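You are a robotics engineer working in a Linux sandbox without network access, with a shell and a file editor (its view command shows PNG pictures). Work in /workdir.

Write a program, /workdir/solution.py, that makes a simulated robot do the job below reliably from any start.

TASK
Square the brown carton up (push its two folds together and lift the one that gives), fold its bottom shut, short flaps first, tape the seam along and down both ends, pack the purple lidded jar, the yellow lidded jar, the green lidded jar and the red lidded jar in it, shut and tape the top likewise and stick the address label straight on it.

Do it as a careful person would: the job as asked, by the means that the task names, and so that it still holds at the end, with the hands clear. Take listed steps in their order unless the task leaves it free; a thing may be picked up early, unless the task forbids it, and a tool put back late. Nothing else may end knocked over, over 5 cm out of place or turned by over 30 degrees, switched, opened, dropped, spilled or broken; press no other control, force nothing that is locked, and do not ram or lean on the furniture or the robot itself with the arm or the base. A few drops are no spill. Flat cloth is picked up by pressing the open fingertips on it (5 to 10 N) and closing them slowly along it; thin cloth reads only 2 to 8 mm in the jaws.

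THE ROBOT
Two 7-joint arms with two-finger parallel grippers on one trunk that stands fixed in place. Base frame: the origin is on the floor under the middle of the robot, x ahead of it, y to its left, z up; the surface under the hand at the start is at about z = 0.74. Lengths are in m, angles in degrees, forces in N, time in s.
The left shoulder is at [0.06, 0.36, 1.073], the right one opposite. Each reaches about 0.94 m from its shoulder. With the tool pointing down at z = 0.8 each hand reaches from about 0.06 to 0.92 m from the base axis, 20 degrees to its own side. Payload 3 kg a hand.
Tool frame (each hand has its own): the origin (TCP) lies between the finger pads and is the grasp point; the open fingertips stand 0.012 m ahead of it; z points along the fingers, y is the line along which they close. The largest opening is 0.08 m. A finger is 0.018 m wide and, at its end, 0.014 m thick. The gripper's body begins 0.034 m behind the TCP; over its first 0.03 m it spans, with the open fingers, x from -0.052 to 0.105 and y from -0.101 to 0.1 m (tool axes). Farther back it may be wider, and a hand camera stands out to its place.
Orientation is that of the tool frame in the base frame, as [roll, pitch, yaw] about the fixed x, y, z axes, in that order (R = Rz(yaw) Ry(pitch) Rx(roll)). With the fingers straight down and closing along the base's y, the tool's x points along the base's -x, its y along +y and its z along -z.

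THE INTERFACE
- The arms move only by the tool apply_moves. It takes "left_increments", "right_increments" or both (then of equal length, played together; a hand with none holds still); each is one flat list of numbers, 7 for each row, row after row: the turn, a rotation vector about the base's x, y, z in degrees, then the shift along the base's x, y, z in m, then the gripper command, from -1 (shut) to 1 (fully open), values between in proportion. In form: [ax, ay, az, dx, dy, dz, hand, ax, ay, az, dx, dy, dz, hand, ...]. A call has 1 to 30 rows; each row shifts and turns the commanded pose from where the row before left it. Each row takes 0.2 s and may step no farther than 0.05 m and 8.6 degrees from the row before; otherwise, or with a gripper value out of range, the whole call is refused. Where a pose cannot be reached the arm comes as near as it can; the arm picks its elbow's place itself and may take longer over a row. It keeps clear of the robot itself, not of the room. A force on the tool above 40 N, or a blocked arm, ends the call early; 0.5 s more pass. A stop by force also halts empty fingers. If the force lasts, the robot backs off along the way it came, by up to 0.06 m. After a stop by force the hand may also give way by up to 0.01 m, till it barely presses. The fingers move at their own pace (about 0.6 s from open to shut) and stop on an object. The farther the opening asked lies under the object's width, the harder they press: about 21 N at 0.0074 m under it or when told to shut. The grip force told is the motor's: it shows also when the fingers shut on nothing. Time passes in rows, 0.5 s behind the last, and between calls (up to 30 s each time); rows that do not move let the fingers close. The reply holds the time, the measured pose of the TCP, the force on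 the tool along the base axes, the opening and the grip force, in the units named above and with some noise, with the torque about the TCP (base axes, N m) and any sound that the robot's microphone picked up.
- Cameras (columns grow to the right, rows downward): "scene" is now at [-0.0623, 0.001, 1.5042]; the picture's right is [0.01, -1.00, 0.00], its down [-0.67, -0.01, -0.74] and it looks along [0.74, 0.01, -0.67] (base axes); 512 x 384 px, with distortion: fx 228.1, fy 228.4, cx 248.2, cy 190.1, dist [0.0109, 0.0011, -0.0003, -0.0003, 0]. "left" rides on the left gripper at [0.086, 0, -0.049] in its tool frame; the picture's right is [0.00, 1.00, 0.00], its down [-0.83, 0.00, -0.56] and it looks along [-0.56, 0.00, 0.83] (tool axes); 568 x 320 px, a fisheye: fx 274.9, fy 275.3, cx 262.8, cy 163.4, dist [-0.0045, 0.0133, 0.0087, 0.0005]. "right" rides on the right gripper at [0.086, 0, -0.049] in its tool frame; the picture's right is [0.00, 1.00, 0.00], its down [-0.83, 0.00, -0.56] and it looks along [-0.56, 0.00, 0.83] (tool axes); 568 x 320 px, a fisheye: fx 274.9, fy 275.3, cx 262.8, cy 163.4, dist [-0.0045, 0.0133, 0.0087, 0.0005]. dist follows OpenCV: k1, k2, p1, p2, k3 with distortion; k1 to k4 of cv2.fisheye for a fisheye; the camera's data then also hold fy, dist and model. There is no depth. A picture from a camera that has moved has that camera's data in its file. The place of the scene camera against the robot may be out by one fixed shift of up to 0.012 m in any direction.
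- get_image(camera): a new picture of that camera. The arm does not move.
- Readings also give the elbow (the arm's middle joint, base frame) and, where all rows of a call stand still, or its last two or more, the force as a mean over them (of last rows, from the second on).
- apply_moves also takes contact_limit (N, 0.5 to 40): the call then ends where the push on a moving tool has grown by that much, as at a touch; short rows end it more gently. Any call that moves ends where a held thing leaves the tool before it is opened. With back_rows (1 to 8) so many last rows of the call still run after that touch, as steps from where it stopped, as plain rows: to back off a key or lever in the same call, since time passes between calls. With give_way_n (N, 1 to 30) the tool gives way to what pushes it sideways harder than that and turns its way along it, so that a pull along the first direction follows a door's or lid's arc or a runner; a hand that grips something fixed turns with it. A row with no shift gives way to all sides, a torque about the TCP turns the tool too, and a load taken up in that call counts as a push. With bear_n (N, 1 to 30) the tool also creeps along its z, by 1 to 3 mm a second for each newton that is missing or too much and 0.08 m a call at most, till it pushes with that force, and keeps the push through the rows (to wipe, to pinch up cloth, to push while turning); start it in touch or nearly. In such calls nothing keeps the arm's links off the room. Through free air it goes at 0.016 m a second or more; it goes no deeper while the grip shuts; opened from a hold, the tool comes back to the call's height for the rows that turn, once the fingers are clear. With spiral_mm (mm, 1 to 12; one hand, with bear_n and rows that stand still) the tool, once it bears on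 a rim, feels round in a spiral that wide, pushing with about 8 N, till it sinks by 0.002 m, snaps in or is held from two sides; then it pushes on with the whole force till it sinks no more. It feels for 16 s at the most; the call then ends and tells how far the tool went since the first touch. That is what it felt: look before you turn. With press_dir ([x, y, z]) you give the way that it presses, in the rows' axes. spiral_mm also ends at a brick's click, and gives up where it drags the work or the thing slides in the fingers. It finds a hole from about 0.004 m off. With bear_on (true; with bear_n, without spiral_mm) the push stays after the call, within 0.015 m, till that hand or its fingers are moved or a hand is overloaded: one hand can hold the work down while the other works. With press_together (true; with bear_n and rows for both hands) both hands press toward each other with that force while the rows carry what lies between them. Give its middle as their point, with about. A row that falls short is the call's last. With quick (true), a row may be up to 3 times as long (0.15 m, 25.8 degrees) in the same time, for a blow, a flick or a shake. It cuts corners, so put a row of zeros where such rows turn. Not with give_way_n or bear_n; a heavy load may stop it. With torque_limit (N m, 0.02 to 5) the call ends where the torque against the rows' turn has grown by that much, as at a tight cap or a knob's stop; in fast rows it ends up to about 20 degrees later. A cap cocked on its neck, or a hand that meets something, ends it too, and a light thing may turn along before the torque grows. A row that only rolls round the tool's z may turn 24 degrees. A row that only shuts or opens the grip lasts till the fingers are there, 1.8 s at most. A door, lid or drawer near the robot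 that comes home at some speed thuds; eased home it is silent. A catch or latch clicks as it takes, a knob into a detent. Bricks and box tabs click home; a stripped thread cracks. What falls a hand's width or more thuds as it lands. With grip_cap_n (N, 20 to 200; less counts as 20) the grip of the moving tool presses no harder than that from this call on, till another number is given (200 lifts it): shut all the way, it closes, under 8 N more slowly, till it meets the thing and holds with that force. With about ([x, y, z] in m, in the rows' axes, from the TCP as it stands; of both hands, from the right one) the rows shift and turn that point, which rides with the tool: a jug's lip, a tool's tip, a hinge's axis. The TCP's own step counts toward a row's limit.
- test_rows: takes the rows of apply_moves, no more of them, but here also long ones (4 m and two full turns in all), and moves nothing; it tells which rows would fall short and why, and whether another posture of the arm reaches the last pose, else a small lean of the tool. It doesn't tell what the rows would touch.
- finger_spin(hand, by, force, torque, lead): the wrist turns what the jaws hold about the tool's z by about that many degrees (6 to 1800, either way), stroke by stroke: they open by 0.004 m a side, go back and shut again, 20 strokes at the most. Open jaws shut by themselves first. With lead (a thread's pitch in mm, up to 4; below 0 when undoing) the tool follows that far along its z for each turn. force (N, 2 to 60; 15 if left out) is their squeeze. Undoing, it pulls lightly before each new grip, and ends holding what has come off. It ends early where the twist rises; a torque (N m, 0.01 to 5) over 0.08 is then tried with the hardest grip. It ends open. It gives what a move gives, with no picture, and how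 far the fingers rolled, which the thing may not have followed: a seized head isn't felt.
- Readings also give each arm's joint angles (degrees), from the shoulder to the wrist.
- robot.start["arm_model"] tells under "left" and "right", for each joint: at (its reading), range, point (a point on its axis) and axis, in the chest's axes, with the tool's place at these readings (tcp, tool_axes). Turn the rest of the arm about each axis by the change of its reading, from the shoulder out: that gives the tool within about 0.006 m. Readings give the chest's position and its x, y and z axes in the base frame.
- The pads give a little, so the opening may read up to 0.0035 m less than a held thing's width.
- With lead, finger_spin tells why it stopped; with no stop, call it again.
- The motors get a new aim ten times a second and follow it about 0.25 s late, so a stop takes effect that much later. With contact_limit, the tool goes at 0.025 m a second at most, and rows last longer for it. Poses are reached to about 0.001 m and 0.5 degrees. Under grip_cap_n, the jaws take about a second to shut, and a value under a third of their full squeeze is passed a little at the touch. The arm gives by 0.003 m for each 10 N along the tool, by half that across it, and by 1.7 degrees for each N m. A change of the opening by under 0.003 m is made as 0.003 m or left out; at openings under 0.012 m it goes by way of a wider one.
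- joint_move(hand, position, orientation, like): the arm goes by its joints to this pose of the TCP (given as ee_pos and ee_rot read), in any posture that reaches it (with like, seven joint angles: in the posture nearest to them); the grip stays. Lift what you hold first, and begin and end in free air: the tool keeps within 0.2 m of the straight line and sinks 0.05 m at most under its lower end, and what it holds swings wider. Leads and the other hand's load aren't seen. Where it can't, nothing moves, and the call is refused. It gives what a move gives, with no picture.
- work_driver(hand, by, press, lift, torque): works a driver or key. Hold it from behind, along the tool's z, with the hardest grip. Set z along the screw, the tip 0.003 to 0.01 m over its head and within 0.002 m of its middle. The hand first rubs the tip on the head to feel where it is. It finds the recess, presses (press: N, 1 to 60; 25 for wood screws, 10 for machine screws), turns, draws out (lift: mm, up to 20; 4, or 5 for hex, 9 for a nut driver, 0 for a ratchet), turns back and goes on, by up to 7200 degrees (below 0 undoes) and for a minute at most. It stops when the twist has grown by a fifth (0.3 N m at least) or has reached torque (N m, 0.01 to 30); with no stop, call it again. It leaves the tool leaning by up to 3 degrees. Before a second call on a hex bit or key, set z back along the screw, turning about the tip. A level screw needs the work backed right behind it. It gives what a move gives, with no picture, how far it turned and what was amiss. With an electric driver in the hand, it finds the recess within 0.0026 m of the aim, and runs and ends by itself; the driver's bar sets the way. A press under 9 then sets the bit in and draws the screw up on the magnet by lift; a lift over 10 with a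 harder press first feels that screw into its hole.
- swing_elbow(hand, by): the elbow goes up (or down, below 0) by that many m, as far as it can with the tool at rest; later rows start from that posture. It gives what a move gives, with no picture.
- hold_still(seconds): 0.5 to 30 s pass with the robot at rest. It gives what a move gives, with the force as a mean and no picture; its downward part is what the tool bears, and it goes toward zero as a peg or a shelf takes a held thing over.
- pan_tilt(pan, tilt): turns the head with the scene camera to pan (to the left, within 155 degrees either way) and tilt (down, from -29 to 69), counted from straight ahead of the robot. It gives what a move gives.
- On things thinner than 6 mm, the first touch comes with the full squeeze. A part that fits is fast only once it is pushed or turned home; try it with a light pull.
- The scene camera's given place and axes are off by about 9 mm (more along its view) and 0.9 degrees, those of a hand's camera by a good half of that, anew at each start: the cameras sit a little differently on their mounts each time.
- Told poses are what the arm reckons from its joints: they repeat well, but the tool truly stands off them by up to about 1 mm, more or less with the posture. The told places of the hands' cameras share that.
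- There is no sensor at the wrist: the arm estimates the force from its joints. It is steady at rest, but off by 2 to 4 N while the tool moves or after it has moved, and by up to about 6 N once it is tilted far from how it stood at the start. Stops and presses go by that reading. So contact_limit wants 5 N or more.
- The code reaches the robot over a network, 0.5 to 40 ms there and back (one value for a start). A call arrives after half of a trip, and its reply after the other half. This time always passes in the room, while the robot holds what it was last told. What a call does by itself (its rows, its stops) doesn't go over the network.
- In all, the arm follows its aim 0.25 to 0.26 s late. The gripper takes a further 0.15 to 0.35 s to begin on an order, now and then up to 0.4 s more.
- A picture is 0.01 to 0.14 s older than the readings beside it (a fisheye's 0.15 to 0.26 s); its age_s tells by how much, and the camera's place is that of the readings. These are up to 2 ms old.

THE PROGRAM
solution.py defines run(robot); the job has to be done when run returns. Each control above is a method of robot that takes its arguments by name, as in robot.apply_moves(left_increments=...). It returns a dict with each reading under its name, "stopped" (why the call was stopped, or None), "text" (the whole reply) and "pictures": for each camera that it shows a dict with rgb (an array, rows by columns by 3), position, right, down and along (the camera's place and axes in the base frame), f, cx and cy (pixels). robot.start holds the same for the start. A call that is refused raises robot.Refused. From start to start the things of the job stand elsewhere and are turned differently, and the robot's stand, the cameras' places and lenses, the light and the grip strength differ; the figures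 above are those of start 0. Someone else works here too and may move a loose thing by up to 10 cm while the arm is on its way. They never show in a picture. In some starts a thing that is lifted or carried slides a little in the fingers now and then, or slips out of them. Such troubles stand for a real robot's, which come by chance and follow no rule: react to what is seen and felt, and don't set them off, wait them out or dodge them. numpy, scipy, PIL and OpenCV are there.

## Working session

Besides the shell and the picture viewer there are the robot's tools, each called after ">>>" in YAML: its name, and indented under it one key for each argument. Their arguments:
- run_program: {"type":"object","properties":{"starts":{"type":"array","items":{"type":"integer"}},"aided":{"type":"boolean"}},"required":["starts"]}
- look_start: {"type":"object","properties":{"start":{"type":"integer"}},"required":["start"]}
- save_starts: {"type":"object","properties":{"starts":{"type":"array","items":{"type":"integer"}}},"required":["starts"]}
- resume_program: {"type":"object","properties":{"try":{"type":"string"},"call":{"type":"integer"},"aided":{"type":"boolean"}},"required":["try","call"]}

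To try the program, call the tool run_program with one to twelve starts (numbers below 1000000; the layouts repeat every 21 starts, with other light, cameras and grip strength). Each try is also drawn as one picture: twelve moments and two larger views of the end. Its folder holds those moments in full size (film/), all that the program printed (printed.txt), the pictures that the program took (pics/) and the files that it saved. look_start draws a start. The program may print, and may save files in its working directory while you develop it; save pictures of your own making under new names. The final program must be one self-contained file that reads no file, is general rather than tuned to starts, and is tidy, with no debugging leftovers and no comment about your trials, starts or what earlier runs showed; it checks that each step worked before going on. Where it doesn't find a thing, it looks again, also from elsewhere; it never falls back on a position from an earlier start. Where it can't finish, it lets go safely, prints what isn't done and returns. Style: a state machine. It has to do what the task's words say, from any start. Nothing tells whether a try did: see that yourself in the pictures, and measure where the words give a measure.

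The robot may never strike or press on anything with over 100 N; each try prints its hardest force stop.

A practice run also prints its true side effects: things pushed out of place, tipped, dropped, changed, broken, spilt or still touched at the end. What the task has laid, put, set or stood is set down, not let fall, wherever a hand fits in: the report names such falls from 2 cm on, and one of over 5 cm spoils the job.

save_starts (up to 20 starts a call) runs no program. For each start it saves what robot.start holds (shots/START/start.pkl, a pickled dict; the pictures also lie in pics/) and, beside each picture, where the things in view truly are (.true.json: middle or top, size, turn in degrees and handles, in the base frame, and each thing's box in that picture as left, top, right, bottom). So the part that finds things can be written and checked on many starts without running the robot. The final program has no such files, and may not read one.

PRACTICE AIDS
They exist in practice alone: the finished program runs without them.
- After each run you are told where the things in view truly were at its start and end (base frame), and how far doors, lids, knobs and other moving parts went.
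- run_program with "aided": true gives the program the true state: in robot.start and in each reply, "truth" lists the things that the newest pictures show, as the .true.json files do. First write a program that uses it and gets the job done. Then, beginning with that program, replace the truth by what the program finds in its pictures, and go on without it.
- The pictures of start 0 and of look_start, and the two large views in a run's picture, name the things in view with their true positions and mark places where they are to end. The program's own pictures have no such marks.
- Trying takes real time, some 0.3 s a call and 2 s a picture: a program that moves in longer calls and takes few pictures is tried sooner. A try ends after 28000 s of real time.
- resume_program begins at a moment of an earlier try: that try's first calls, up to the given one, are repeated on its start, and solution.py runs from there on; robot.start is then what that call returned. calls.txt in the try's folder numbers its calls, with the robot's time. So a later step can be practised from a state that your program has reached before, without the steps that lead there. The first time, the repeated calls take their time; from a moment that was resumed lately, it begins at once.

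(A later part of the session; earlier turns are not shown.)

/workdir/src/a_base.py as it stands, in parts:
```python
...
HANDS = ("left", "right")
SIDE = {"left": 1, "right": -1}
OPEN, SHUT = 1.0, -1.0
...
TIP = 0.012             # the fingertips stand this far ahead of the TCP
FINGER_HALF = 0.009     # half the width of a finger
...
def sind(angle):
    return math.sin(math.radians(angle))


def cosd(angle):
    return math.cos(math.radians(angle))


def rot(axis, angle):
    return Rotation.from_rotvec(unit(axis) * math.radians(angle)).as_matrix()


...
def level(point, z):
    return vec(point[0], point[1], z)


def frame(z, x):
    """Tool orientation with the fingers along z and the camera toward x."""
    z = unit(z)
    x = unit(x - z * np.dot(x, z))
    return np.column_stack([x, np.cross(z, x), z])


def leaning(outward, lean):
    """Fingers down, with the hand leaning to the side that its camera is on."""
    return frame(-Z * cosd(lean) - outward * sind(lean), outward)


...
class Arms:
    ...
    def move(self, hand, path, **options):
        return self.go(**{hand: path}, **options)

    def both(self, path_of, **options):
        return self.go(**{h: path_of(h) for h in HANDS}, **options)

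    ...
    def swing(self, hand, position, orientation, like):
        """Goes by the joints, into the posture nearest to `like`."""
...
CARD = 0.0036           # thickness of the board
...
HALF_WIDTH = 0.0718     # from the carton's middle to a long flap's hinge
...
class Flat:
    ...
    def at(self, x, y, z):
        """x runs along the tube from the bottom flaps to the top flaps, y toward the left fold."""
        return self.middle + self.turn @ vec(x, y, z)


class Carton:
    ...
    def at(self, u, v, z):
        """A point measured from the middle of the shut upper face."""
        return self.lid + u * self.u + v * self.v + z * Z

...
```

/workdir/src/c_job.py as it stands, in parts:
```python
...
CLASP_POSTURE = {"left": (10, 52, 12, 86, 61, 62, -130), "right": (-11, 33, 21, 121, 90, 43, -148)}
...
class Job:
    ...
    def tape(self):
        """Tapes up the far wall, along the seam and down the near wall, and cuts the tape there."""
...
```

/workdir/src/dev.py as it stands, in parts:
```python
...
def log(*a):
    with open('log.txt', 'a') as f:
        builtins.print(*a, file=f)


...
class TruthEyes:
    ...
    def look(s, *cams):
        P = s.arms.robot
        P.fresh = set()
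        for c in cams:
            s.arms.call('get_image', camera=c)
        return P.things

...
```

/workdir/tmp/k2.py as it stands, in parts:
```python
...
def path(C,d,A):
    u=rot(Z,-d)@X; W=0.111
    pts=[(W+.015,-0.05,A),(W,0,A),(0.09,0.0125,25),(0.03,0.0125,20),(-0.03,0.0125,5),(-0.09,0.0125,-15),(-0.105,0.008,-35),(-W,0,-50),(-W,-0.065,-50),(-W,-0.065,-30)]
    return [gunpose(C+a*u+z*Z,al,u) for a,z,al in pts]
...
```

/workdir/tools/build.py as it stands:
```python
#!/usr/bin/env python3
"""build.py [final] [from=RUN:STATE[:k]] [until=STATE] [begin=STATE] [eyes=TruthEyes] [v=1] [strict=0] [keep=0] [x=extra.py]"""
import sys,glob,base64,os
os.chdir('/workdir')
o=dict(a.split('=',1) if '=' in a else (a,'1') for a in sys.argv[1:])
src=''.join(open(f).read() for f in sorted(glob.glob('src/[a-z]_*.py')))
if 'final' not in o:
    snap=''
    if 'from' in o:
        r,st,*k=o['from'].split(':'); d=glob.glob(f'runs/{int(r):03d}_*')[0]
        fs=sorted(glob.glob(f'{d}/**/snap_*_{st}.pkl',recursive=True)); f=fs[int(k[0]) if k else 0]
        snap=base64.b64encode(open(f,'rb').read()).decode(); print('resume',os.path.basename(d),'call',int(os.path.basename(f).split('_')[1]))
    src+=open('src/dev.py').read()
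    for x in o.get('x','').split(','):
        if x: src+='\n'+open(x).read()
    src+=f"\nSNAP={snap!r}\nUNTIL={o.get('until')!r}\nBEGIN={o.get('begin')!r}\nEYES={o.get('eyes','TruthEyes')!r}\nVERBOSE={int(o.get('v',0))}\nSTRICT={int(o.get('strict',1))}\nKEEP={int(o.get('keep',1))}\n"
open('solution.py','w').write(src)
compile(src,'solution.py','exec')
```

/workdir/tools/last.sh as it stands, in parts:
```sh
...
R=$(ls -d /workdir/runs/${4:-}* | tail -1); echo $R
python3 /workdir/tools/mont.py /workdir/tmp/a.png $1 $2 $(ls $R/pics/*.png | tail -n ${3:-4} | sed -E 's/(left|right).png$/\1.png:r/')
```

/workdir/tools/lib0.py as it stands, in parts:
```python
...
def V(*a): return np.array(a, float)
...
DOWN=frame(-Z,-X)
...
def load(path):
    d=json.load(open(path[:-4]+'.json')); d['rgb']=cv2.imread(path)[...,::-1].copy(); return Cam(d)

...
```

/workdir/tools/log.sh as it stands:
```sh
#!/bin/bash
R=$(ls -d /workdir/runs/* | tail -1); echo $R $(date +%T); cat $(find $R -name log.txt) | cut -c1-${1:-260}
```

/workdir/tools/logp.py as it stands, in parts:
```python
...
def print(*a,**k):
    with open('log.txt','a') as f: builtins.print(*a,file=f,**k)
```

```bash
cd /workdir; tools/log.sh 200 | tail -n +10
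```

```text
51 t81 crease:364 |L [507,-14,742] F[0.3,1.2,-2.6] g3.4 |R [592,-37,837] F[-0.3,-1.2,2.3] g0.0
52 t85 crease:365 |R [550,-442,999] F[1.2,0.3,1.1] g0.0
== upend (after call 52)
53 t90 upend:373 |L [567,-14,1009] F[-0.7,1.2,-4.8] g3.4
54 t92 upend:377 |L [644,-153,985] F[-0.2,1.0,-3.0] g3.4
55 t94 upend:378 |L [644,-153,972] F[0.4,1.6,-1.9] g3.4
56 t95 upend:379 |L [644,-152,972] F[1.0,0.8,-1.9] g28.3
57 t96 hover:286 |L [644,-153,1054] F[0.6,1.0,-2.6] g28.3 |R [550,-442,1053] F[-0.3,-1.8,-1.9] g0.0
58 t100 hover:287 |L [648,16,1054] F[0.4,-0.2,-3.0] g80.1 |R [595,-159,1052] F[0.5,-0.8,-0.4] g80.1
   CARTON [656.0, -85.0, 861.0] yaw -16.8 skew -6.2 tilt 90 {'left': 0, 'right': -1, 'near': 0, 'far': 0}
== splay (after call 60)
61 t102 over_flaps:396 |L [672,-30,1024] F[0.6,1.7,-3.2] g0.0 |R [640,-142,1022] F[-0.3,-1.0,-2.1] g0.0
62 t103 over_flaps:397 |L [672,-31,970] F[0.9,0.5,-0.7] g0.0 |R [640,-141,970] F[0.4,0.7,0.9] g0.0
63 t104 press_flaps:388 |L [677,-11,969] F[-2.8,-5.8,-0.2] g0.0 |R [633,-162,968] F[2.9,6.1,2.4] g0.0
64 t105 press_flaps:388 |L [684,12,963] F[-0.9,-2.1,2.4] g0.0 |R [628,-183,960] F[2.1,4.9,5.5] g0.0
65 t106 press_flaps:388 |L [689,26,945] F[-2.4,-3.6,0.5] g0.0 |R [623,-198,944] F[3.1,6.2,3.3] g0.0
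66 t107 press_flaps:388 |L [691,33,929] F[-1.9,-2.4,1.5] g0.0 |R [621,-205,926] F[2.4,3.8,4.1] g0.0
67 t116 splay:404 |L [691,34,929] F[-1.2,-2.1,0.8] g0.0 |R [621,-205,926] F[2.4,3.1,3.7] g0.0
68 t117 press_flaps:388 |L [684,12,960] F[0.5,0.7,-3.6] g0.0 |R [628,-183,958] F[-0.6,-1.7,1.0] g0.0
69 t118 hover:286 |L [685,12,1054] F[0.1,0.7,-2.4] g0.0 |R [628,-184,1052] F[0.7,-1.3,-2.5] g0.0
70 t119 hover:287 |L [652,10,1054] F[0.1,1.9,-1.9] g80.1 |R [601,-165,1052] F[-0.2,-1.6,-0.1] g79.8
   CARTON [654.0, -87.2, 861.0] yaw -18.1 skew -4.0 tilt 90 {'left': -51, 'right': -52, 'near': 0, 'far': 0}
== fold_short (after call 72)
73 t122 over_flaps:396 |L [538,-50,1024] F[1.6,-0.4,-2.8] g60.1 |R [768,-127,1022] F[0.8,-1.0,0.7] g59.8
74 t124 over_flaps:397 |L [538,-50,968] F[0.5,0.9,-1.9] g60.1 |R [768,-127,968] F[0.0,-1.8,0.1] g59.8
75 t125 press_flaps:388 |L [578,-63,961] F[-3.5,1.3,-2.4] g60.1 |R [729,-115,961] F[4.5,-2.6,2.5] g59.8
76 t128 press_flaps:388 |L [600,-70,940] F[-2.9,2.3,-0.9] g60.1 |R [706,-106,939] F[1.8,-2.6,3.8] g59.8
77 t129 press_flaps:388 |L [604,-71,932] F[-1.8,0.9,1.8] g60.1 |R [703,-105,930] F[3.8,-2.1,2.6] g60.1
78 t130 press_flaps:388 |L [604,-71,918] F[0.8,1.9,2.9] g60.1 |R [702,-105,916] F[2.1,-1.3,6.0] g59.8
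79 t139 fold_short:414 |L [604,-71,918] F[1.2,1.5,2.1] g60.1 |R [702,-105,915] F[2.1,-0.9,5.3] g59.8
80 t140 press_flaps:388 |L [589,-66,953] F[2.9,0.9,-3.2] g60.1 |R [717,-110,950] F[0.2,-0.5,-1.2] g59.8
81 t141 hover:286 |L [590,-66,1055] F[0.2,2.1,-2.9] g60.1 |R [717,-111,1052] F[1.9,-1.4,-1.4] g59.8
82 t144 hover:287 |L [652,8,1055] F[0.8,-0.7,-2.1] g80.1 |R [598,-167,1053] F[-0.1,0.0,0.5] g79.8
   CARTON [656.0, -85.2, 861.0] yaw -15.9 skew -2.8 tilt 90 {'left': -51, 'right': -52, 'near': 58, 'far': 60}
== fold_long (after call 84)
85 t146 fold_long:438 |L [698,69,1035] F[-0.1,-0.1,-2.6] g80.1 |R [641,-139,993] F[0.9,-1.0,1.8] g79.8
86 t149 fold_long:439 |R [642,-138,916] F[-0.3,-0.9,9.1] g79.8
87 t150 fold_one:427 |L [696,64,995] F[1.1,1.0,-2.2] g0.0
88 t151 fold_one:428 |L [696,64,917] F[0.5,0.1,-2.7] g0.0
89 t154 fold_one:429 |L [682,11,973] F[2.4,3.8,-3.3] g0.0
90 t155 fold_one:432 |L [677,-4,971] F[3.3,4.3,-1.8] g0.0
91 t156 fold_one:432 |L [672,-25,966] F[1.8,5.0,-1.1] g0.0
92 t157 fold_one:432 |L [669,-33,962] F[3.0,5.3,-0.9] g0.0
93 t158 fold_one:432 |L [667,-41,955] F[2.4,4.9,-0.8] g0.0
94 t159 fold_one:432 |L [666,-46,947] F[1.4,7.5,2.1] g0.0
95 t160 fold_one:432 |L [664,-52,937] F[2.1,7.5,4.5] g0.0
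96 t161 fold_one:432 |L [663,-56,930] F[1.2,5.6,3.4] g0.0 NEAR [hands l.box-box 18]
97 t163 fold_long:441 |R [636,-157,983] F[1.1,-1.4,0.0] g79.8 NEAR [hands r.box-box 19]
98 t164 fold_one:427 |R [613,-237,992] F[1.0,1.4,1.3] g0.0
99 t165 fold_one:428 |R [614,-236,914] F[1.0,-1.3,0.8] g0.0
100 t168 fold_one:429 |R [628,-184,971] F[-0.2,-3.0,-1.3] g0.0
101 t169 fold_one:432 |R [633,-168,968] F[-0.9,-1.6,1.2] g0.0
102 t170 fold_one:432 |R [639,-148,964] F[-0.8,-3.0,1.4] g0.0
103 t171 fold_one:432 |R [642,-139,961] F[-1.4,-7.2,0.2] g0.0
104 t172 fold_one:432 |R [645,-130,953] F[-0.3,-4.8,0.8] g0.0
105 t173 fold_one:432 |R [646,-123,945] F[-0.1,-4.5,5.6] g0.0
106 t174 fold_one:432 |R [648,-118,935] F[-0.6,-7.1,6.3] g0.0 NEAR [hands r.box-box 12]
107 t175 fold_one:432 |R [649,-116,928] F[-4.6,-5.0,9.2] g0.0 NEAR [hands r.box-box 10]
108 t185 fold_long:443 |L [662,-57,928] F[1.6,3.3,0.6] g0.0 |R [649,-116,928] F[-4.2,-4.8,8.9] g0.0
109 t186 press_flaps:388 |L [667,-41,953] F[1.2,-0.1,-3.3] g0.0 |R [644,-132,950] F[-0.2,0.1,-1.4] g0.0 NEAR [hands r.box-box 9]
110 t187 hover:286 |L [666,-40,1055] F[0.1,1.5,-2.6] g0.0 |R [644,-132,1052] F[1.3,-1.7,-1.5] g0.0
111 t189 hover:287 |L [651,11,1054] F[0.2,-0.4,-3.9] g80.1 |R [603,-166,1052] F[-1.2,0.6,-0.6] g80.1
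   CARTON [654.0, -80.5, 861.0] yaw -17.0 skew -2.5 tilt 90 {'left': 52, 'right': 52, 'near': 88, 'far': 89}
== hold_shut (after call 113)
114 t193 hold_shut:466 |L [595,-62,985] F[0.5,0.7,-1.8] g49.9 |R [600,-422,1000] F[-0.1,-0.5,1.5] g80.1
115 t194 hold_shut:468 |L [596,-63,938] F[-1.0,1.7,3.4] g49.7
116 t195 press_down:460 |L [596,-64,931] F[-0.2,0.4,5.2] g49.4
117 t196 press_down:460 |L [596,-63,927] F[-1.0,0.7,11.1] g48.9
118 t197 press_down:460 |L [595,-65,927] F[-2.8,2.0,22.7] g48.9
== take_gun (after call 118)
   stale ['red tape gun']
   SEEN red tape gun [0.762, -0.451, 0.769] 14.0 0
121 t199 take_gun:478 |R [720,-482,845] F[2.0,-1.1,0.1] g49.9
122 t201 take_gun:479 |R [719,-482,765] F[1.0,-0.6,2.5] g49.9
123 t202 take_gun:480 |R [719,-482,765] F[2.2,-0.5,1.4] g22.1
124 t206 take_gun:481 |R [719,-481,1015] F[0.9,-0.8,-5.9] g22.1
== tape (after call 124)
125 t211 tape:499 |R [651,-324,1118] F[-0.5,-1.4,-6.2] g22.1
126 t214 tape:500 |R [870,-147,1020] F[-0.2,-1.5,-7.0] g22.1
127 t215 roll:497 |R [860,-144,1020] F[1.6,-0.3,-6.9] g22.1
128 t216 roll:497 |R [855,-143,1020] F[2.7,0.0,-6.0] g22.1
129 t217 roll:497 |R [851,-141,1020] F[4.7,-1.7,-6.4] g22.1 T[-0.03,-0.71,0.03]
130 t219 roll:497 |R [851,-141,1044] F[4.0,-0.7,-7.2] g22.1 T[-0.08,-0.65,-0.17]
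131 t220 roll:497 |R [857,-142,1067] F[0.2,-0.8,-9.1] g22.4 T[0.15,-0.61,-0.4]
132 t221 roll:497 |R [858,-143,1076] F[2.5,-2.4,-4.4] g22.4
133 t222 roll:497 |R [855,-142,1083] F[1.2,-0.3,-5.6] g22.1
134 t223 roll:497 |R [844,-139,1084] F[0.5,2.0,-3.6] g22.1
135 t224 roll:497 |R [844,-139,1078] F[0.3,0.0,3.0] g22.4 >> heard: rip
136 t226 roll:497 |R [808,-128,1077] F[0.5,0.3,-3.1] g22.6 >> heard: rip, rip
137 t228 roll:497 |R [779,-119,1077] F[1.4,0.2,-1.3] g22.6 >> heard: rip
141 t229 tape:507 |L [595,-63,932] F[0.6,1.3,-3.4] g49.9
142 t233 tape:508 |L [688,-33,939] F[1.8,0.4,-2.5] g49.9
143 t234 press_down:460 |L [688,-34,930] F[1.3,1.6,-1.4] g49.9
144 t235 press_down:460 |L [688,-33,928] F[-2.9,2.1,8.5] g49.9
145 t236 press_down:460 |L [688,-33,928] F[-5.9,3.2,19.1] g49.9
146 t239 roll:497 |R [705,-97,1098] F[-0.5,-0.3,-0.2] g22.9 T[0.63,0.19,-0.31] >> heard: rip, rip
147 t243 roll:497 |R [621,-71,1113] F[0.2,0.9,7.7] g23.4 >> heard: rip, rip
148 t246 roll:497 |R [540,-47,1113] F[1.2,-2.8,6.5] g22.1 T[0.04,-0.71,0.12] >> heard: rip
149 t249 roll:497 |R [479,-28,1094] F[1.5,-2.0,-0.8] g22.4 T[-0.03,-0.58,0.19]
150 t252 roll:497 |R [438,-15,1064] F[-0.2,0.9,-5.3] g22.6
151 t253 roll:497 |R [431,-13,1048] F[0.3,-0.3,-3.2] g22.6
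152 t254 roll:497 |R [431,-12,1024] F[-2.9,2.1,-4.0] g22.6
153 t256 roll:497 |R [431,-12,989] F[-2.0,-0.4,-4.0] g22.6
157 t258 roll:497 |R [446,-17,1002] F[-0.1,-0.1,-7.6] g22.6
158 t259 roll:497 |R [460,-21,1014] F[-5.9,1.7,-4.0] g22.6
159 t260 roll:497 |R [471,-24,1022] F[-8.8,2.6,-3.7] g23.1
160 t261 roll:497 |R [483,-27,1031] F[-11.5,3.1,5.3] g23.7 T[0.02,0.53,0.04]
161 t262 roll:497 |R [496,-30,1037] F[-13.6,3.7,7.6] g24.7
162 t263 roll:497 |R [510,-33,1043] F[-12.4,5.9,16.4] g25.5
163 t265 roll:497 |R [479,-28,1035] F[0.2,0.2,-6.9] g22.1
164 t266 tape:520 |R [464,-23,1147] F[0.4,0.7,-6.0] g22.1
165 t267 tape:521 |L [688,-33,936] F[1.6,1.9,-3.7] g49.9
166 t268 tape:522 |L [700,72,1055] F[1.0,0.3,-4.7] g49.9
== return_gun (after call 169)
170 t271 return_gun:529 |R [602,-325,1118] F[-0.3,-0.1,-6.6] g22.1 >> heard: snap
171 t276 return_gun:530 |R [721,-482,1014] F[-1.1,-1.8,-4.8] g22.1
172 t278 return_gun:531 |R [720,-483,794] F[1.3,-1.0,-5.2] g22.1
173 t279 return_gun:532 |R [721,-483,765] F[1.0,-0.6,-0.5] g22.1
174 t281 return_gun:533 |R [721,-483,764] F[0.9,-0.5,0.0] g49.9
175 t284 return_gun:534 |R [602,-385,998] F[-1.1,0.7,2.0] g49.9
   SEEN red tape gun [0.761, -0.456, 0.769] 14.0 0
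177 t285 hover:286 |L [700,72,1055] F[1.6,-0.3,-2.7] g49.9 |R [601,-385,1052] F[0.9,0.6,1.5] g49.9
178 t288 hover:287 |L [650,14,1055] F[2.3,0.7,-3.3] g80.1 |R [600,-162,1052] F[1.7,-0.7,-0.9] g80.1
   CARTON [655.0, -82.7, 861.0] yaw -16.5 skew -2.2 tilt 90 {'left': 90, 'right': 90, 'near': 90, 'far': 90}
== turn_over (after call 180)
181 t291 turn_over:553 |L [682,116,1056] F[1.0,-0.3,-1.6] g80.1
182 t295 turn_over:554 |L [702,79,970] F[0.6,0.5,-2.5] g80.1
183 t298 turn_over:553 |R [570,-270,1052] F[1.2,-0.3,-0.5] g80.1
184 t303 turn_over:554 |R [607,-244,970] F[1.0,2.7,-2.2] g80.1
185 t305 turn_over:555 |L [684,16,830] F[0.9,-0.5,-2.6] g80.1 |R [626,-181,830] F[-1.9,-1.0,-2.5] g80.1
186 t306 turn_over:556 |L [680,2,830] F[2.6,7.6,-3.3] g80.1 |R [631,-167,830] F[-2.0,-6.2,-2.2] g80.1
187 t308 turn_over:557 |L [678,-1,930] F[0.9,1.3,-3.0] g80.1 |R [631,-164,930] F[-0.1,-0.6,-0.9] g80.1
190 t312 turn_over:559 |L [680,-1,931] F[1.9,6.5,-0.1] g79.3 |R [632,-164,931] F[-0.5,-4.9,1.0] g79.3
193 t315 turn_over:561 |L [680,1,930] F[3.4,6.3,-2.0] g80.1 |R [631,-166,930] F[-1.5,-4.5,-1.9] g80.1
196 t317 turn_over:564 |L [680,1,840] F[4.0,5.7,-0.7] g79.8 |R [630,-166,838] F[-1.6,-6.2,-1.4] g80.1
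197 t318 turn_over:565 |L [680,1,824] F[3.1,6.8,0.8] g79.8 |R [631,-166,823] F[-2.8,-5.2,0.3] g80.1
198 t320 turn_over:566 |L [684,16,824] F[0.1,0.2,-3.6] g80.1 |R [626,-182,824] F[-1.4,0.4,-2.5] g80.1 >> heard: thud, thud
199 t321 turn_over:567 |L [696,60,973] F[1.5,0.7,-2.3] g80.1 |R [613,-225,973] F[-0.5,0.0,-3.7] g80.1 >> heard: thud
200 t322 hover:286 |L [696,60,984] F[1.1,2.3,-3.7] g80.1 |R [613,-226,984] F[-1.1,-0.3,-1.0] g80.1
201 t325 hover:287 |L [678,40,985] F[2.2,-0.2,-2.7] g80.1 q[42,23,-20,110,82,38,119] |R [607,-195,985] F[1.3,-0.4,-1.8] g80.1 q[-16,8,40,130,109,3,112] >> left hand out of reach, approached as far as 
SETBACK turn_over the left hand fell short of its aim
```

```bash
cd /workdir; ls runs/032_start0/pics | tail -32 | tr '\n' ' '; cat > tools/views.py <<'E'
#!/usr/bin/env python3
"""views.py run cols scale n1 n2 ... : montage of kept views (call numbers), hand views turned so that up is up"""
import sys,glob,pickle,cv2,numpy as np
d=glob.glob(f'/workdir/runs/{int(sys.argv[1]):03d}_*')[0]; cols=int(sys.argv[2]); sc=float(sys.argv[3]); ims=[]
for n in sys.argv[4:]:
    n,*crop=n.split(':')
    r=pickle.load(open(f'{d}/view_{int(n):04d}.pkl','rb')); im=cv2.imdecode(np.frombuffer(r['pic']['rgb'],np.uint8),1)[...,::-1].copy()
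    if r['pic']['down'][2]>0: im=im[::-1,::-1].copy()
    if crop:
        x,y,w,h=map(int,crop[0].split(',')); im=im[y:y+h,x:x+w]
    im=cv2.resize(im,None,fx=sc,fy=sc,interpolation=cv2.INTER_CUBIC if sc>1 else cv2.INTER_AREA)
    cv2.putText(im,f"{n} {r['cam']}",(3,12),0,0.45,(0,255,255),1); ims.append(im)
H=max(i.shape[0] for i in ims);W=max(i.shape[1] for i in ims)
ims=[cv2.copyMakeBorder(i,0,H-i.shape[0],0,W-i.shape[1],0) for i in ims]
while len(ims)%cols: ims.append(ims[0]*0)
cv2.imwrite('/workdir/tmp/a.png',np.vstack([np.hstack(ims[i:i+cols]) for i in range(0,len(ims),cols)]))
E
chmod +x tools/views.py; tools/views.py 32 3 0.85 138 139 155 167 179 180 188 191 194
```

```text
184_scene.json 184_scene.png 195_left.json 195_left.png 196_right.json 196_right.png 197_scene.json 197_scene.png 205_right.json 205_right.png 208_left.json 208_left.png 209_right.json 209_right.png 218_left.json 218_left.png 219_scene.json 219_scene.png 221_left.json 221_left.png 222_scene.json 222_scene.png 224_left.json 224_left.png 225_scene.json 225_scene.png 232_left.json 232_left.png 233_right.json 233_right.png 234_scene.json 234_scene.png 
```

View /workdir/tmp/a.png

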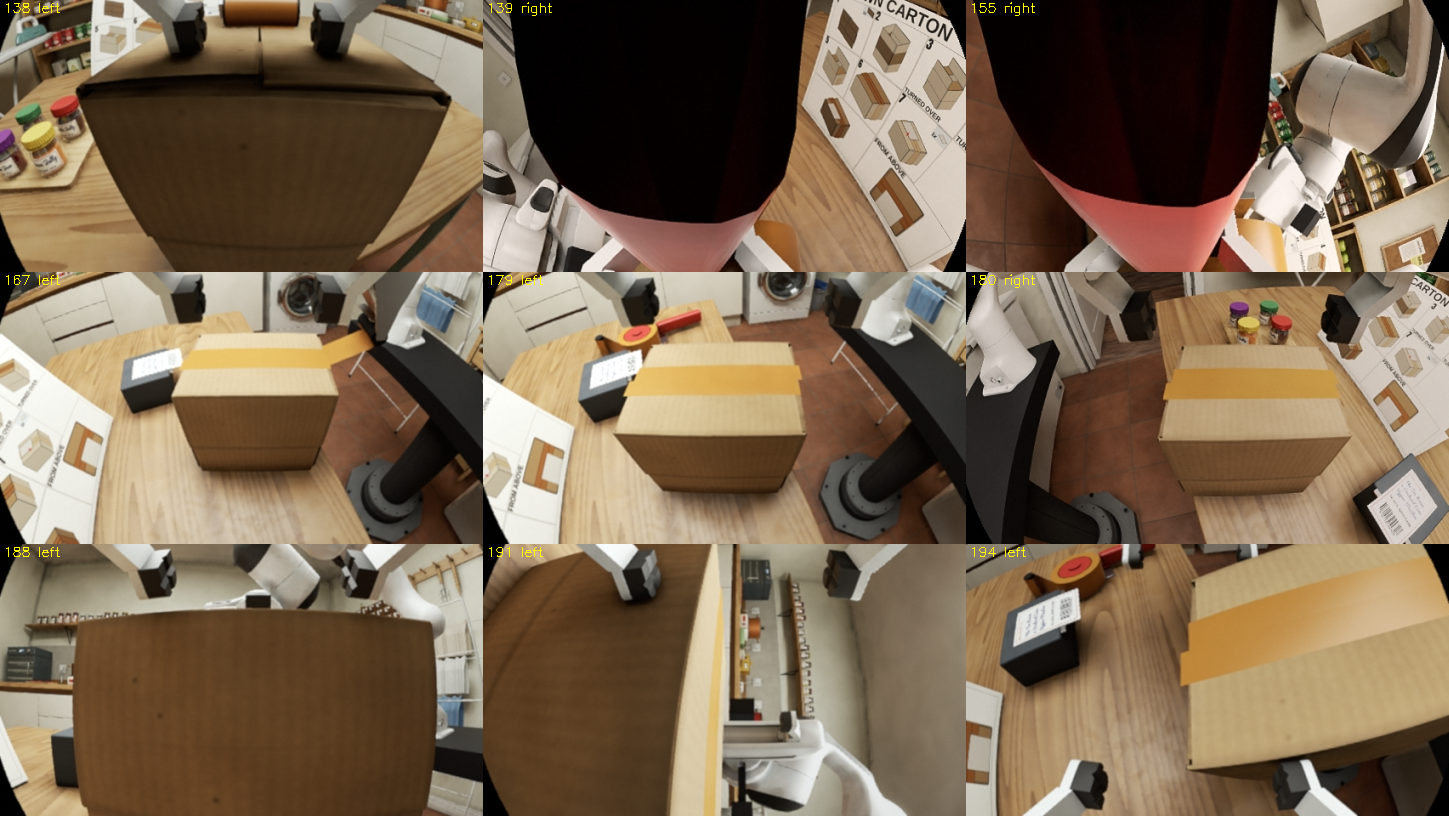

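```bash
cd /workdir; tools/views.py 32 3 2.2 169:170,90,210,150 189:170,90,210,150 192:170,90,210,150; python3 - <<'E'
import pickle
for n in (167,179,188,189,191,192,194,195):
    r=pickle.load(open(f'/workdir/runs/032_start0/view_{n:04d}.pkl','rb'))
    print(n,[(t['name'],t.get('centre'),t.get('tilt')) for t in r['truth'] if t['name']=='brown carton' or ('tape' in t['name'])])
E
```

```text
167 [('red tape gun', [0.496, -0.038, 1.114], 90)]
179 [('brown carton', [0.632, -0.151, 0.861], 90)]
188 [('brown carton', [0.632, -0.15, 0.861], 90)]
189 [('brown carton', [0.632, -0.15, 0.861], 90)]
191 [('brown carton', [0.61, -0.144, 0.861], 90)]
192 [('brown carton', [0.61, -0.144, 0.861], 90)]
194 [('brown carton', [0.53, -0.121, 0.91], 89)]
195 [('brown carton', [0.53, -0.121, 0.91], 89)]
```

View /workdir/tmp/a.png

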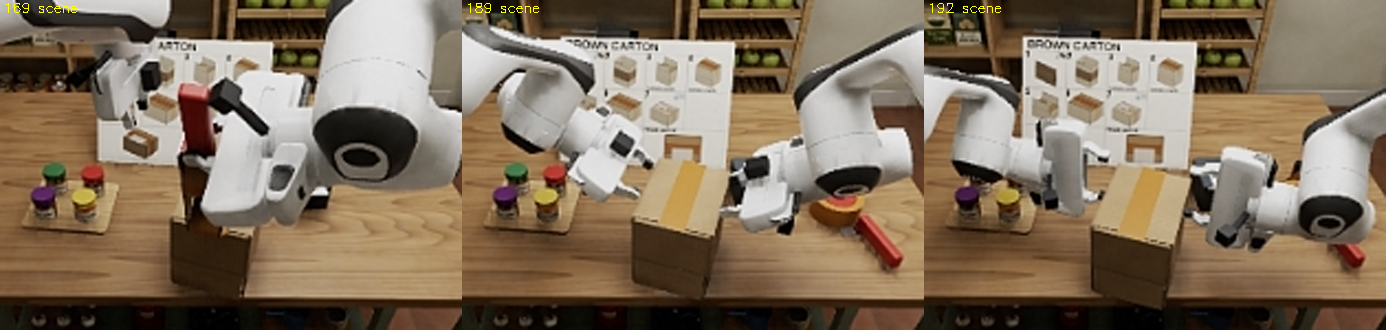

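```bash
cd /workdir; cat > exp/f1.py <<'E'
def turn_over(self):
    arms, carton = self.arms, self.carton
    def clasp(hand, middle, roll, slack):
        outward, pitch = SIDE[hand] * carton.v, 30 - 58 * roll / 180
        reach = TIP * cosd(pitch) + FINGER_HALF * abs(sind(pitch))
        tool = rot(carton.v, roll) @ frame(-outward * cosd(pitch) - Z * sind(pitch), -Z)
        return middle + (HALF_WIDTH + CARD / 2 + reach + slack) * outward, tool
    def see():
        T=self.eyes.look('left'); log('      ',T['brown carton']['centre'],T['brown carton']['tilt'],T['brown carton']['yaw'])
    low, high = level(carton.lid, 0.83), level(carton.lid, 0.93)
    for hand in HANDS:
        arms.move(hand, (carton.at(-0.03, SIDE[hand] * 0.2, 0.14), leaning(-carton.u, 0), OPEN))
        arms.swing(hand, *clasp(hand, level(carton.lid, 0.97), 0, 0.08), CLASP_POSTURE[hand])
    arms.both(lambda h: [clasp(h, high, 0, 0.03), clasp(h, low, 0, 0.015)])
    for s in (-0.004,-0.008):
        arms.both(lambda h: clasp(h, low, 0, s), step=0.004)
        for dz in (0.005,0.01,0.02,0.0):
            arms.both(lambda h: clasp(h, low+dz*Z, 0, s), step=0.003); see()
    raise Halt
Job.turn_over=turn_over
E
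tools/build.py from=32:turn_over x=exp/f1.py
```

```text
resume 032_start0 call 180
```

>>> resume_program:
  try: "032_start0"
  call: 180
  aided: true

```text
start 0: the program ran to its end; ended at 316 s after 23 calls; force stops 0; side effects: jam carton is still touched; jam carton back is still touched; picture: runs/033_start0/film.png
truly, at the start (base frame, m): brown carton middle [0.713, 0.023, 0.742], turned -82.0 degrees; purple lidded jar middle [0.771, 0.291, 0.782], turned -103.0 degrees; brown carton inside top [0.669, 0.017, 0.813], turned -82.0 degrees; yellow lidded jar middle [0.763, 0.201, 0.782], turned -85.0 degrees; green lidded jar middle [0.857, 0.283, 0.782], turned -90.0 degrees; red lidded jar middle [0.849, 0.193, 0.782], turned -107.0 degrees; address label middle [0.826, -0.281, 0.815], turned -85.0 degrees; brown carton back bottom flap middle [0.646, -0.127, 0.751], turned to 0.0 degrees (shut 90.0, open 0.0); brown carton back wall middle [0.732, -0.115, 0.751], turned to 178.0 degrees (shut 90.0, open 0.0); label feeder middle [0.852, -0.278, 0.777], turned -85.0 degrees; brown carton back top flap middle [0.817, -0.104, 0.751], turned to 0.0 degrees (shut 90.0, open 0.0); brown carton front bottom flap middle [0.627, 0.012, 0.742], turned to 0.0 degrees (shut 90.0, open 0.0); red tape gun middle [0.762, -0.451, 0.769], turned 14.0 degrees; brown carton left bottom flap middle [0.628, 0.037, 0.748], turned to 0.0 degrees (shut 90.0, open 0.0)
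truly, at the end (base frame, m): brown carton middle [0.632, -0.149, 0.861], turned -16.0 degrees; purple lidded jar middle [0.771, 0.291, 0.782], turned -103.0 degrees; brown carton inside top [0.652, -0.081, 0.906], turned -16.0 degrees; yellow lidded jar middle [0.763, 0.201, 0.782], turned -85.0 degrees; green lidded jar middle [0.857, 0.283, 0.782], turned -90.0 degrees; address label middle [0.826, -0.281, 0.815], turned -85.0 degrees; brown carton back wall middle [0.678, -0.013, 0.861], turned to 92.5 degrees (shut 90.0, open 0.0); brown carton front top flap middle [0.632, -0.149, 0.775], turned to 0.7 degrees (shut 90.0, open 0.0); brown carton back top flap middle [0.678, -0.014, 0.775], turned to 0.7 degrees (shut 90.0, open 0.0); brown carton back bottom flap middle [0.668, -0.048, 0.912], turned to 90.3 degrees (shut 90.0, open 0.0); brown carton front bottom flap middle [0.642, -0.115, 0.912], turned to 90.3 degrees (shut 90.0, open 0.0); brown carton left bottom flap middle [0.596, -0.066, 0.908], turned to 90.0 degrees (shut 90.0, open 0.0); brown carton left wall middle [0.562, -0.054, 0.861], turned to 87.5 degrees (shut 90.0, open 0.0); brown carton right top flap middle [0.748, -0.109, 0.779], turned to 0.0 degrees (shut 90.0, open 0.0); brown carton left top flap middle [0.563, -0.054, 0.779], turned to 0.0 degrees (shut 90.0, open 0.0); label feeder middle [0.852, -0.278, 0.777], turned -85.0 degrees
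truly, parts that move: brown carton back bottom flap turns from 90 (shut) to 0 (open) degrees: 0 at the start, -87.3 to 90.3 on the way, 90.3 at the end; brown carton back wall turns from 90 (shut) to 0 (open) degrees: 178 at the start, 47.6 to 178 on the way, 92.5 at the end; brown carton back top flap turns from 90 (shut) to 0 (open) degrees: 0 at the start, -0.9 to 8.5 on the way, 0.7 at the end; brown carton front bottom flap turns from 90 (shut) to 0 (open) degrees: 0 at the start, -89.8 to 90.4 on the way, 90.3 at the end; brown carton left bottom flap turns from 90 (shut) to 0 (open) degrees: 0 at the start, 0 to 98.7 on the way, 90 at the end; brown carton right bottom flap turns from 90 (shut) to 0 (open) degrees: -0 at the start, -0 to 101.6 on the way, 90 at the end; brown carton left wall turns from 90 (shut) to 0 (open) degrees: 23.5 at the start, 23.4 to 132.4 on the way, 87.5 at the end; brown carton right wall turns from 90 (shut) to 0 (open) degrees: 23.5 at the start, 23.4 to 132.4 on the way, 87.5 at the end
```

```bash
cd /workdir; tools/log.sh 200 | tail -n +7
```

```text
185 t303 turn_over:838 |L [684,16,831] F[0.4,0.7,-3.5] g80.1 |R [626,-182,831] F[1.3,-1.0,-3.8] g80.1
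186 t305 turn_over:840 |L [681,2,830] F[3.2,7.0,-2.7] g80.1 |R [631,-166,830] F[-2.7,-7.1,-2.5] g80.1
187 t306 turn_over:842 |L [680,2,835] F[2.8,5.3,-4.1] g80.1 |R [632,-167,835] F[-2.7,-5.6,-4.3] g80.1
       [0.632, -0.15, 0.861] 90 -16.0
189 t307 turn_over:842 |L [680,2,840] F[2.9,6.3,-3.5] g80.1 |R [631,-167,840] F[-2.5,-4.7,-2.5] g80.1
       [0.632, -0.15, 0.861] 90 -16.0
191 t308 turn_over:842 |L [680,2,850] F[2.8,6.6,-3.4] g80.1 |R [631,-167,850] F[-1.4,-5.7,-1.5] g80.1
       [0.632, -0.15, 0.861] 90 -16.0
193 t310 turn_over:842 |L [681,2,830] F[2.4,7.2,-2.6] g80.1 |R [632,-167,829] F[0.0,-7.9,0.0] g80.1
       [0.632, -0.15, 0.861] 90 -16.0
195 t311 turn_over:840 |L [681,2,830] F[5.0,11.5,-2.3] g80.1 |R [632,-166,829] F[-2.8,-13.3,-0.4] g80.1
196 t312 turn_over:842 |L [682,2,835] F[4.4,13.0,-3.3] g80.1 |R [632,-167,834] F[-2.8,-11.2,-2.1] g80.1
       [0.632, -0.15, 0.861] 90 -16.0
198 t313 turn_over:842 |L [681,2,840] F[4.8,13.4,-3.7] g80.1 |R [632,-166,839] F[-2.0,-11.3,-2.8] g80.1
       [0.632, -0.15, 0.861] 90 -16.0
200 t314 turn_over:842 |L [681,2,850] F[5.5,11.1,-3.5] g80.1 |R [632,-167,849] F[-3.2,-12.0,-1.9] g80.1
       [0.632, -0.15, 0.861] 90 -16.0
202 t316 turn_over:842 |L [681,2,830] F[4.0,12.6,-0.9] g80.1 |R [632,-166,829] F[-4.2,-11.4,-1.6] g80.1
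       [0.632, -0.149, 0.861] 90 -16.0
```

```bash
cd /workdir; cat > exp/f1.py <<'E'
def turn_over(self):
    arms, carton = self.arms, self.carton
    def clasp(hand, middle, pitch, slack):
        outward = SIDE[hand] * carton.v
        reach = TIP * cosd(pitch) + FINGER_HALF * abs(sind(pitch))
        tool = frame(-outward * cosd(pitch) - Z * sind(pitch), -Z)
        return middle + (HALF_WIDTH + CARD / 2 + reach + slack) * outward, tool
    def see(tag):
        T=self.eyes.look('left'); log('      ',tag,T['brown carton']['centre'],T['brown carton']['tilt'],T['brown carton']['yaw'])
    low = level(carton.lid, 0.87)
    for hand in HANDS:
        arms.move(hand, (carton.at(-0.03, SIDE[hand] * 0.2, 0.14), leaning(-carton.u, 0), OPEN))
        arms.swing(hand, *clasp(hand, level(carton.lid, 0.97), 30, 0.08), CLASP_POSTURE[hand])
    arms.both(lambda h: [clasp(h, low+0.06*Z, 30, 0.03), clasp(h, low, 30, 0.015)])
    for p in (40,22,14,7,3,0):
        arms.both(lambda h: [clasp(h, low, p, 0.004),clasp(h, low, p, -0.005)], step=0.004)
        arms.both(lambda h: clasp(h, low+0.012*Z, p, -0.005), step=0.003); see(p)
        arms.both(lambda h: [clasp(h, low, p, -0.005),clasp(h, low, p, 0.004)], step=0.004)
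    raise Halt
Job.turn_over=turn_over
E
tools/build.py from=32:turn_over x=exp/f1.py
```

```text
resume 032_start0 call 180
```

>>> resume_program:
  try: "032_start0"
  call: 180
  aided: true

```text
start 0: the program ran to its end; ended at 331 s after 29 calls; force stops 0; side effects: none; picture: runs/034_start0/film.png
truly, at the start (base frame, m): brown carton middle [0.713, 0.023, 0.742], turned -82.0 degrees; purple lidded jar middle [0.771, 0.291, 0.782], turned -103.0 degrees; brown carton inside top [0.669, 0.017, 0.813], turned -82.0 degrees; yellow lidded jar middle [0.763, 0.201, 0.782], turned -85.0 degrees; green lidded jar middle [0.857, 0.283, 0.782], turned -90.0 degrees; red lidded jar middle [0.849, 0.193, 0.782], turned -107.0 degrees; address label middle [0.826, -0.281, 0.815], turned -85.0 degrees; brown carton back bottom flap middle [0.646, -0.127, 0.751], turned to 0.0 degrees (shut 90.0, open 0.0); brown carton back wall middle [0.732, -0.115, 0.751], turned to 178.0 degrees (shut 90.0, open 0.0); label feeder middle [0.852, -0.278, 0.777], turned -85.0 degrees; brown carton back top flap middle [0.817, -0.104, 0.751], turned to 0.0 degrees (shut 90.0, open 0.0); brown carton front bottom flap middle [0.627, 0.012, 0.742], turned to 0.0 degrees (shut 90.0, open 0.0); red tape gun middle [0.762, -0.451, 0.769], turned 14.0 degrees; brown carton left bottom flap middle [0.628, 0.037, 0.748], turned to 0.0 degrees (shut 90.0, open 0.0)
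truly, at the end (base frame, m): brown carton middle [0.631, -0.151, 0.861], turned -17.0 degrees; purple lidded jar middle [0.771, 0.291, 0.782], turned -103.0 degrees; brown carton inside top [0.652, -0.082, 0.906], turned -17.0 degrees; yellow lidded jar middle [0.763, 0.201, 0.782], turned -85.0 degrees; address label middle [0.826, -0.281, 0.815], turned -85.0 degrees; brown carton back wall middle [0.678, -0.015, 0.861], turned to 92.5 degrees (shut 90.0, open 0.0); brown carton front bottom flap middle [0.641, -0.117, 0.912], turned to 90.3 degrees (shut 90.0, open 0.0); brown carton back bottom flap middle [0.668, -0.049, 0.912], turned to 90.3 degrees (shut 90.0, open 0.0); brown carton front top flap middle [0.631, -0.151, 0.775], turned to 0.3 degrees (shut 90.0, open 0.0); brown carton back top flap middle [0.678, -0.015, 0.775], turned to 0.8 degrees (shut 90.0, open 0.0); brown carton left bottom flap middle [0.595, -0.067, 0.908], turned to 89.9 degrees (shut 90.0, open 0.0); brown carton left wall middle [0.562, -0.055, 0.861], turned to 87.5 degrees (shut 90.0, open 0.0); brown carton left top flap middle [0.562, -0.055, 0.779], turned to 0.0 degrees (shut 90.0, open 0.0); label feeder middle [0.852, -0.278, 0.777], turned -85.0 degrees; parcel board middle [0.81, 0.242, 0.745], turned -95.0 degrees; red tape gun middle [0.76, -0.456, 0.769], turned 14.0 degrees
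truly, parts that move: brown carton back bottom flap turns from 90 (shut) to 0 (open) degrees: 0 at the start, 0 to 90.3 on the way, 90.3 at the end; brown carton back wall turns from 90 (shut) to 0 (open) degrees: 178 at the start, 92.5 to 178 on the way, 92.5 at the end; brown carton back top flap turns from 90 (shut) to 0 (open) degrees: 0 at the start, 0 to 0.9 on the way, 0.8 at the end; brown carton front bottom flap turns from 90 (shut) to 0 (open) degrees: 0 at the start, 0 to 90.3 on the way, 90.3 at the end; brown carton left bottom flap turns from 90 (shut) to 0 (open) degrees: 0 at the start, 0 to 90 on the way, 89.9 at the end; brown carton right bottom flap turns from 90 (shut) to 0 (open) degrees: 90 at the start, 89.9 to 90 on the way, 89.9 at the end; brown carton left wall turns from 90 (shut) to 0 (open) degrees: 87.5 at the start, 87.5 to 87.5 on the way, 87.5 at the end; brown carton right wall turns from 90 (shut) to 0 (open) degrees: 87.5 at the start, 87.5 to 87.5 on the way, 87.5 at the end
```

```bash
cd /workdir; tools/log.sh 200 | tail -n +7
```

```text
185 t303 turn_over:838 |L [684,17,870] F[2.1,1.2,-2.5] g80.1 |R [626,-181,870] F[2.3,0.3,-2.1] g80.1
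186 t305 turn_over:840 |L [681,2,870] F[3.3,8.8,-2.9] g80.1 |R [631,-167,870] F[-2.9,-9.4,-2.3] g80.1
187 t306 turn_over:841 |L [680,2,881] F[2.7,8.0,-4.0] g80.1 |R [632,-167,882] F[-0.9,-7.4,-3.7] g80.1
       40 [0.632, -0.15, 0.861] 90 -16.0
189 t308 turn_over:842 |L [681,6,870] F[0.6,0.1,-2.6] g80.1 |R [630,-172,871] F[0.3,-0.2,-0.4] g80.1
190 t310 turn_over:840 |L [680,1,870] F[2.8,9.5,-3.7] g80.1 |R [632,-166,870] F[-1.7,-8.6,-1.2] g80.1
191 t311 turn_over:841 |L [681,2,882] F[2.5,7.3,-4.0] g80.1 |R [632,-166,881] F[-2.7,-7.8,-3.1] g80.1
       22 [0.632, -0.15, 0.861] 90 -17.0
193 t313 turn_over:842 |L [681,5,870] F[1.0,0.8,-2.4] g80.1 |R [629,-170,870] F[1.1,0.3,-2.4] g80.1
194 t314 turn_over:840 |L [681,1,870] F[3.8,9.3,-0.5] g80.1 |R [632,-166,870] F[-3.3,-9.7,-0.5] g80.1
195 t316 turn_over:841 |L [681,1,882] F[3.7,8.8,-3.3] g80.1 |R [632,-166,881] F[-3.4,-6.3,-2.2] g80.1
       14 [0.634, -0.151, 0.872] 90 -16.0
197 t317 turn_over:842 |L [681,4,870] F[1.2,0.2,-3.3] g80.1 |R [629,-170,870] F[1.3,-0.9,-1.9] g80.1
198 t319 turn_over:840 |L [681,0,870] F[4.9,9.3,-0.5] g79.8 |R [632,-165,871] F[-3.1,-7.3,0.7] g80.1
199 t320 turn_over:841 |L [680,0,881] F[2.8,10.1,-4.8] g79.8 T[-0.54,0.27,-0.34] |R [632,-164,882] F[-1.6,-7.5,-3.3] g80.1
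       7 [0.633, -0.15, 0.873] 90 -16.0
201 t322 turn_over:842 |L [681,4,870] F[1.2,0.5,-3.6] g80.1 |R [629,-169,871] F[0.6,2.1,-1.2] g80.1
202 t323 turn_over:840 |L [680,0,870] F[4.5,9.8,-2.4] g79.8 |R [632,-164,870] F[-4.9,-6.8,-0.1] g79.8
203 t324 turn_over:841 |L [680,0,881] F[3.1,8.7,-4.5] g79.8 |R [632,-164,881] F[-1.9,-6.4,-3.5] g79.8
       3 [0.634, -0.15, 0.872] 90 -16.0
205 t326 turn_over:842 |L [681,3,870] F[-0.1,-0.2,-2.7] g80.1 |R [630,-169,870] F[-0.2,2.4,-2.5] g80.1
206 t328 turn_over:840 |L [680,0,869] F[3.1,9.1,-4.3] g80.1 T[-0.53,0.42,-0.23] |R [633,-164,870] F[-4.6,-9.4,0.9] g80.1 NEAR [purple l.wrist 12] [yellow l.wrist 11]
207 t329 turn_over:841 |L [680,-1,881] F[2.8,10.8,-4.8] g80.1 |R [632,-164,881] F[-3.0,-7.7,-3.1] g80.1 NEAR [yellow l.wrist 10]
       0 [0.633, -0.15, 0.873] 90 -17.0
209 t330 turn_over:842 |L [681,3,870] F[0.8,0.8,-2.0] g80.1 |R [630,-168,870] F[-0.2,1.0,-0.5] g80.1 NEAR [purple l.wrist 10] [yellow l.wrist 10]
```

```bash
cd /workdir
python3 - <<'E'
import pickle,sys
sys.path.insert(0,'tools')
from lib0 import *
np.set_printoptions(precision=4,suppress=True)
for n in (138,139,140,154,155,156,167,168,169):
    r=pickle.load(open(f'/workdir/runs/032_start0/view_{n:04d}.pkl','rb'))
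    for t in r['truth']:
        if 'tape' in t['name']:
            R=Rot.from_euler('xyz',r['reading']['right_ee_rot'],degrees=True).as_matrix(); p=V(*r['reading']['right_ee_pos'])
            Rg=R@(rot(Y,-16)@DOWN).T
            print(n,t); print('   c in gun frame rel. expected',(V(*t['centre'])-p)@Rg+GRIP,'handle',(V(*t['handles'][0])-p)@Rg+GRIP)
E
grep -h "rip\|heard" -B1 runs/027_start19/log.txt | cut -c1-150 | head -30
```

```text
   -0.004 Fu 4.4 Fv -3.7 Fz -8.9 Tu 0.82 Tv -0.20 gap 0.0221 err [ 2.7 -1.   0.8] q7 100.5
   SOUND heard: rip
--
   -0.02 Fu 4.8 Fv -3.8 Fz -9.4 Tu 0.84 Tv -0.45 gap 0.0223 err [ 3.2 -2.   0.9] q7 102.1
   SOUND heard: rip
   -0.004 Fu 5.1 Fv -4.1 Fz -10.0 Tu 0.81 Tv -0.48 gap 0.0223 err [ 3.2 -1.5 -0.3] q7 103.5
   SOUND heard: rip
   (0.1021, 0.006) Fu 4.2 Fv -3.7 Fz -6.8 Tu 0.87 Tv 0.00 gap 0.0221 err [ 1.9 -1.6  1.7] q7 102.7
   SOUND heard: rip
--
   (0.07, 0.007) Fu 1.7 Fv -3.9 Fz -2.2 Tu 0.88 Tv 1.06 gap 0.0221 err [ 0.3 -0.5  2. ] q7 84.8
   SOUND heard: rip
   (0.05, 0.007) Fu 2.1 Fv -3.4 Fz -1.0 Tu 0.76 Tv 0.97 gap 0.0221 err [ 0.2 -0.6  1.9] q7 83.0
   SOUND heard: rip
   (0.02, 0.007) Fu 0.8 Fv -4.0 Fz -1.6 Tu 0.96 Tv 0.82 gap 0.0221 err [ 0.3 -0.8  1.7] q7 80.4
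   SOUND heard: ripTraceback (most recent call last):
  File "<stdin>", line 9, in <module>
KeyError: 'right_ee_rot'
```

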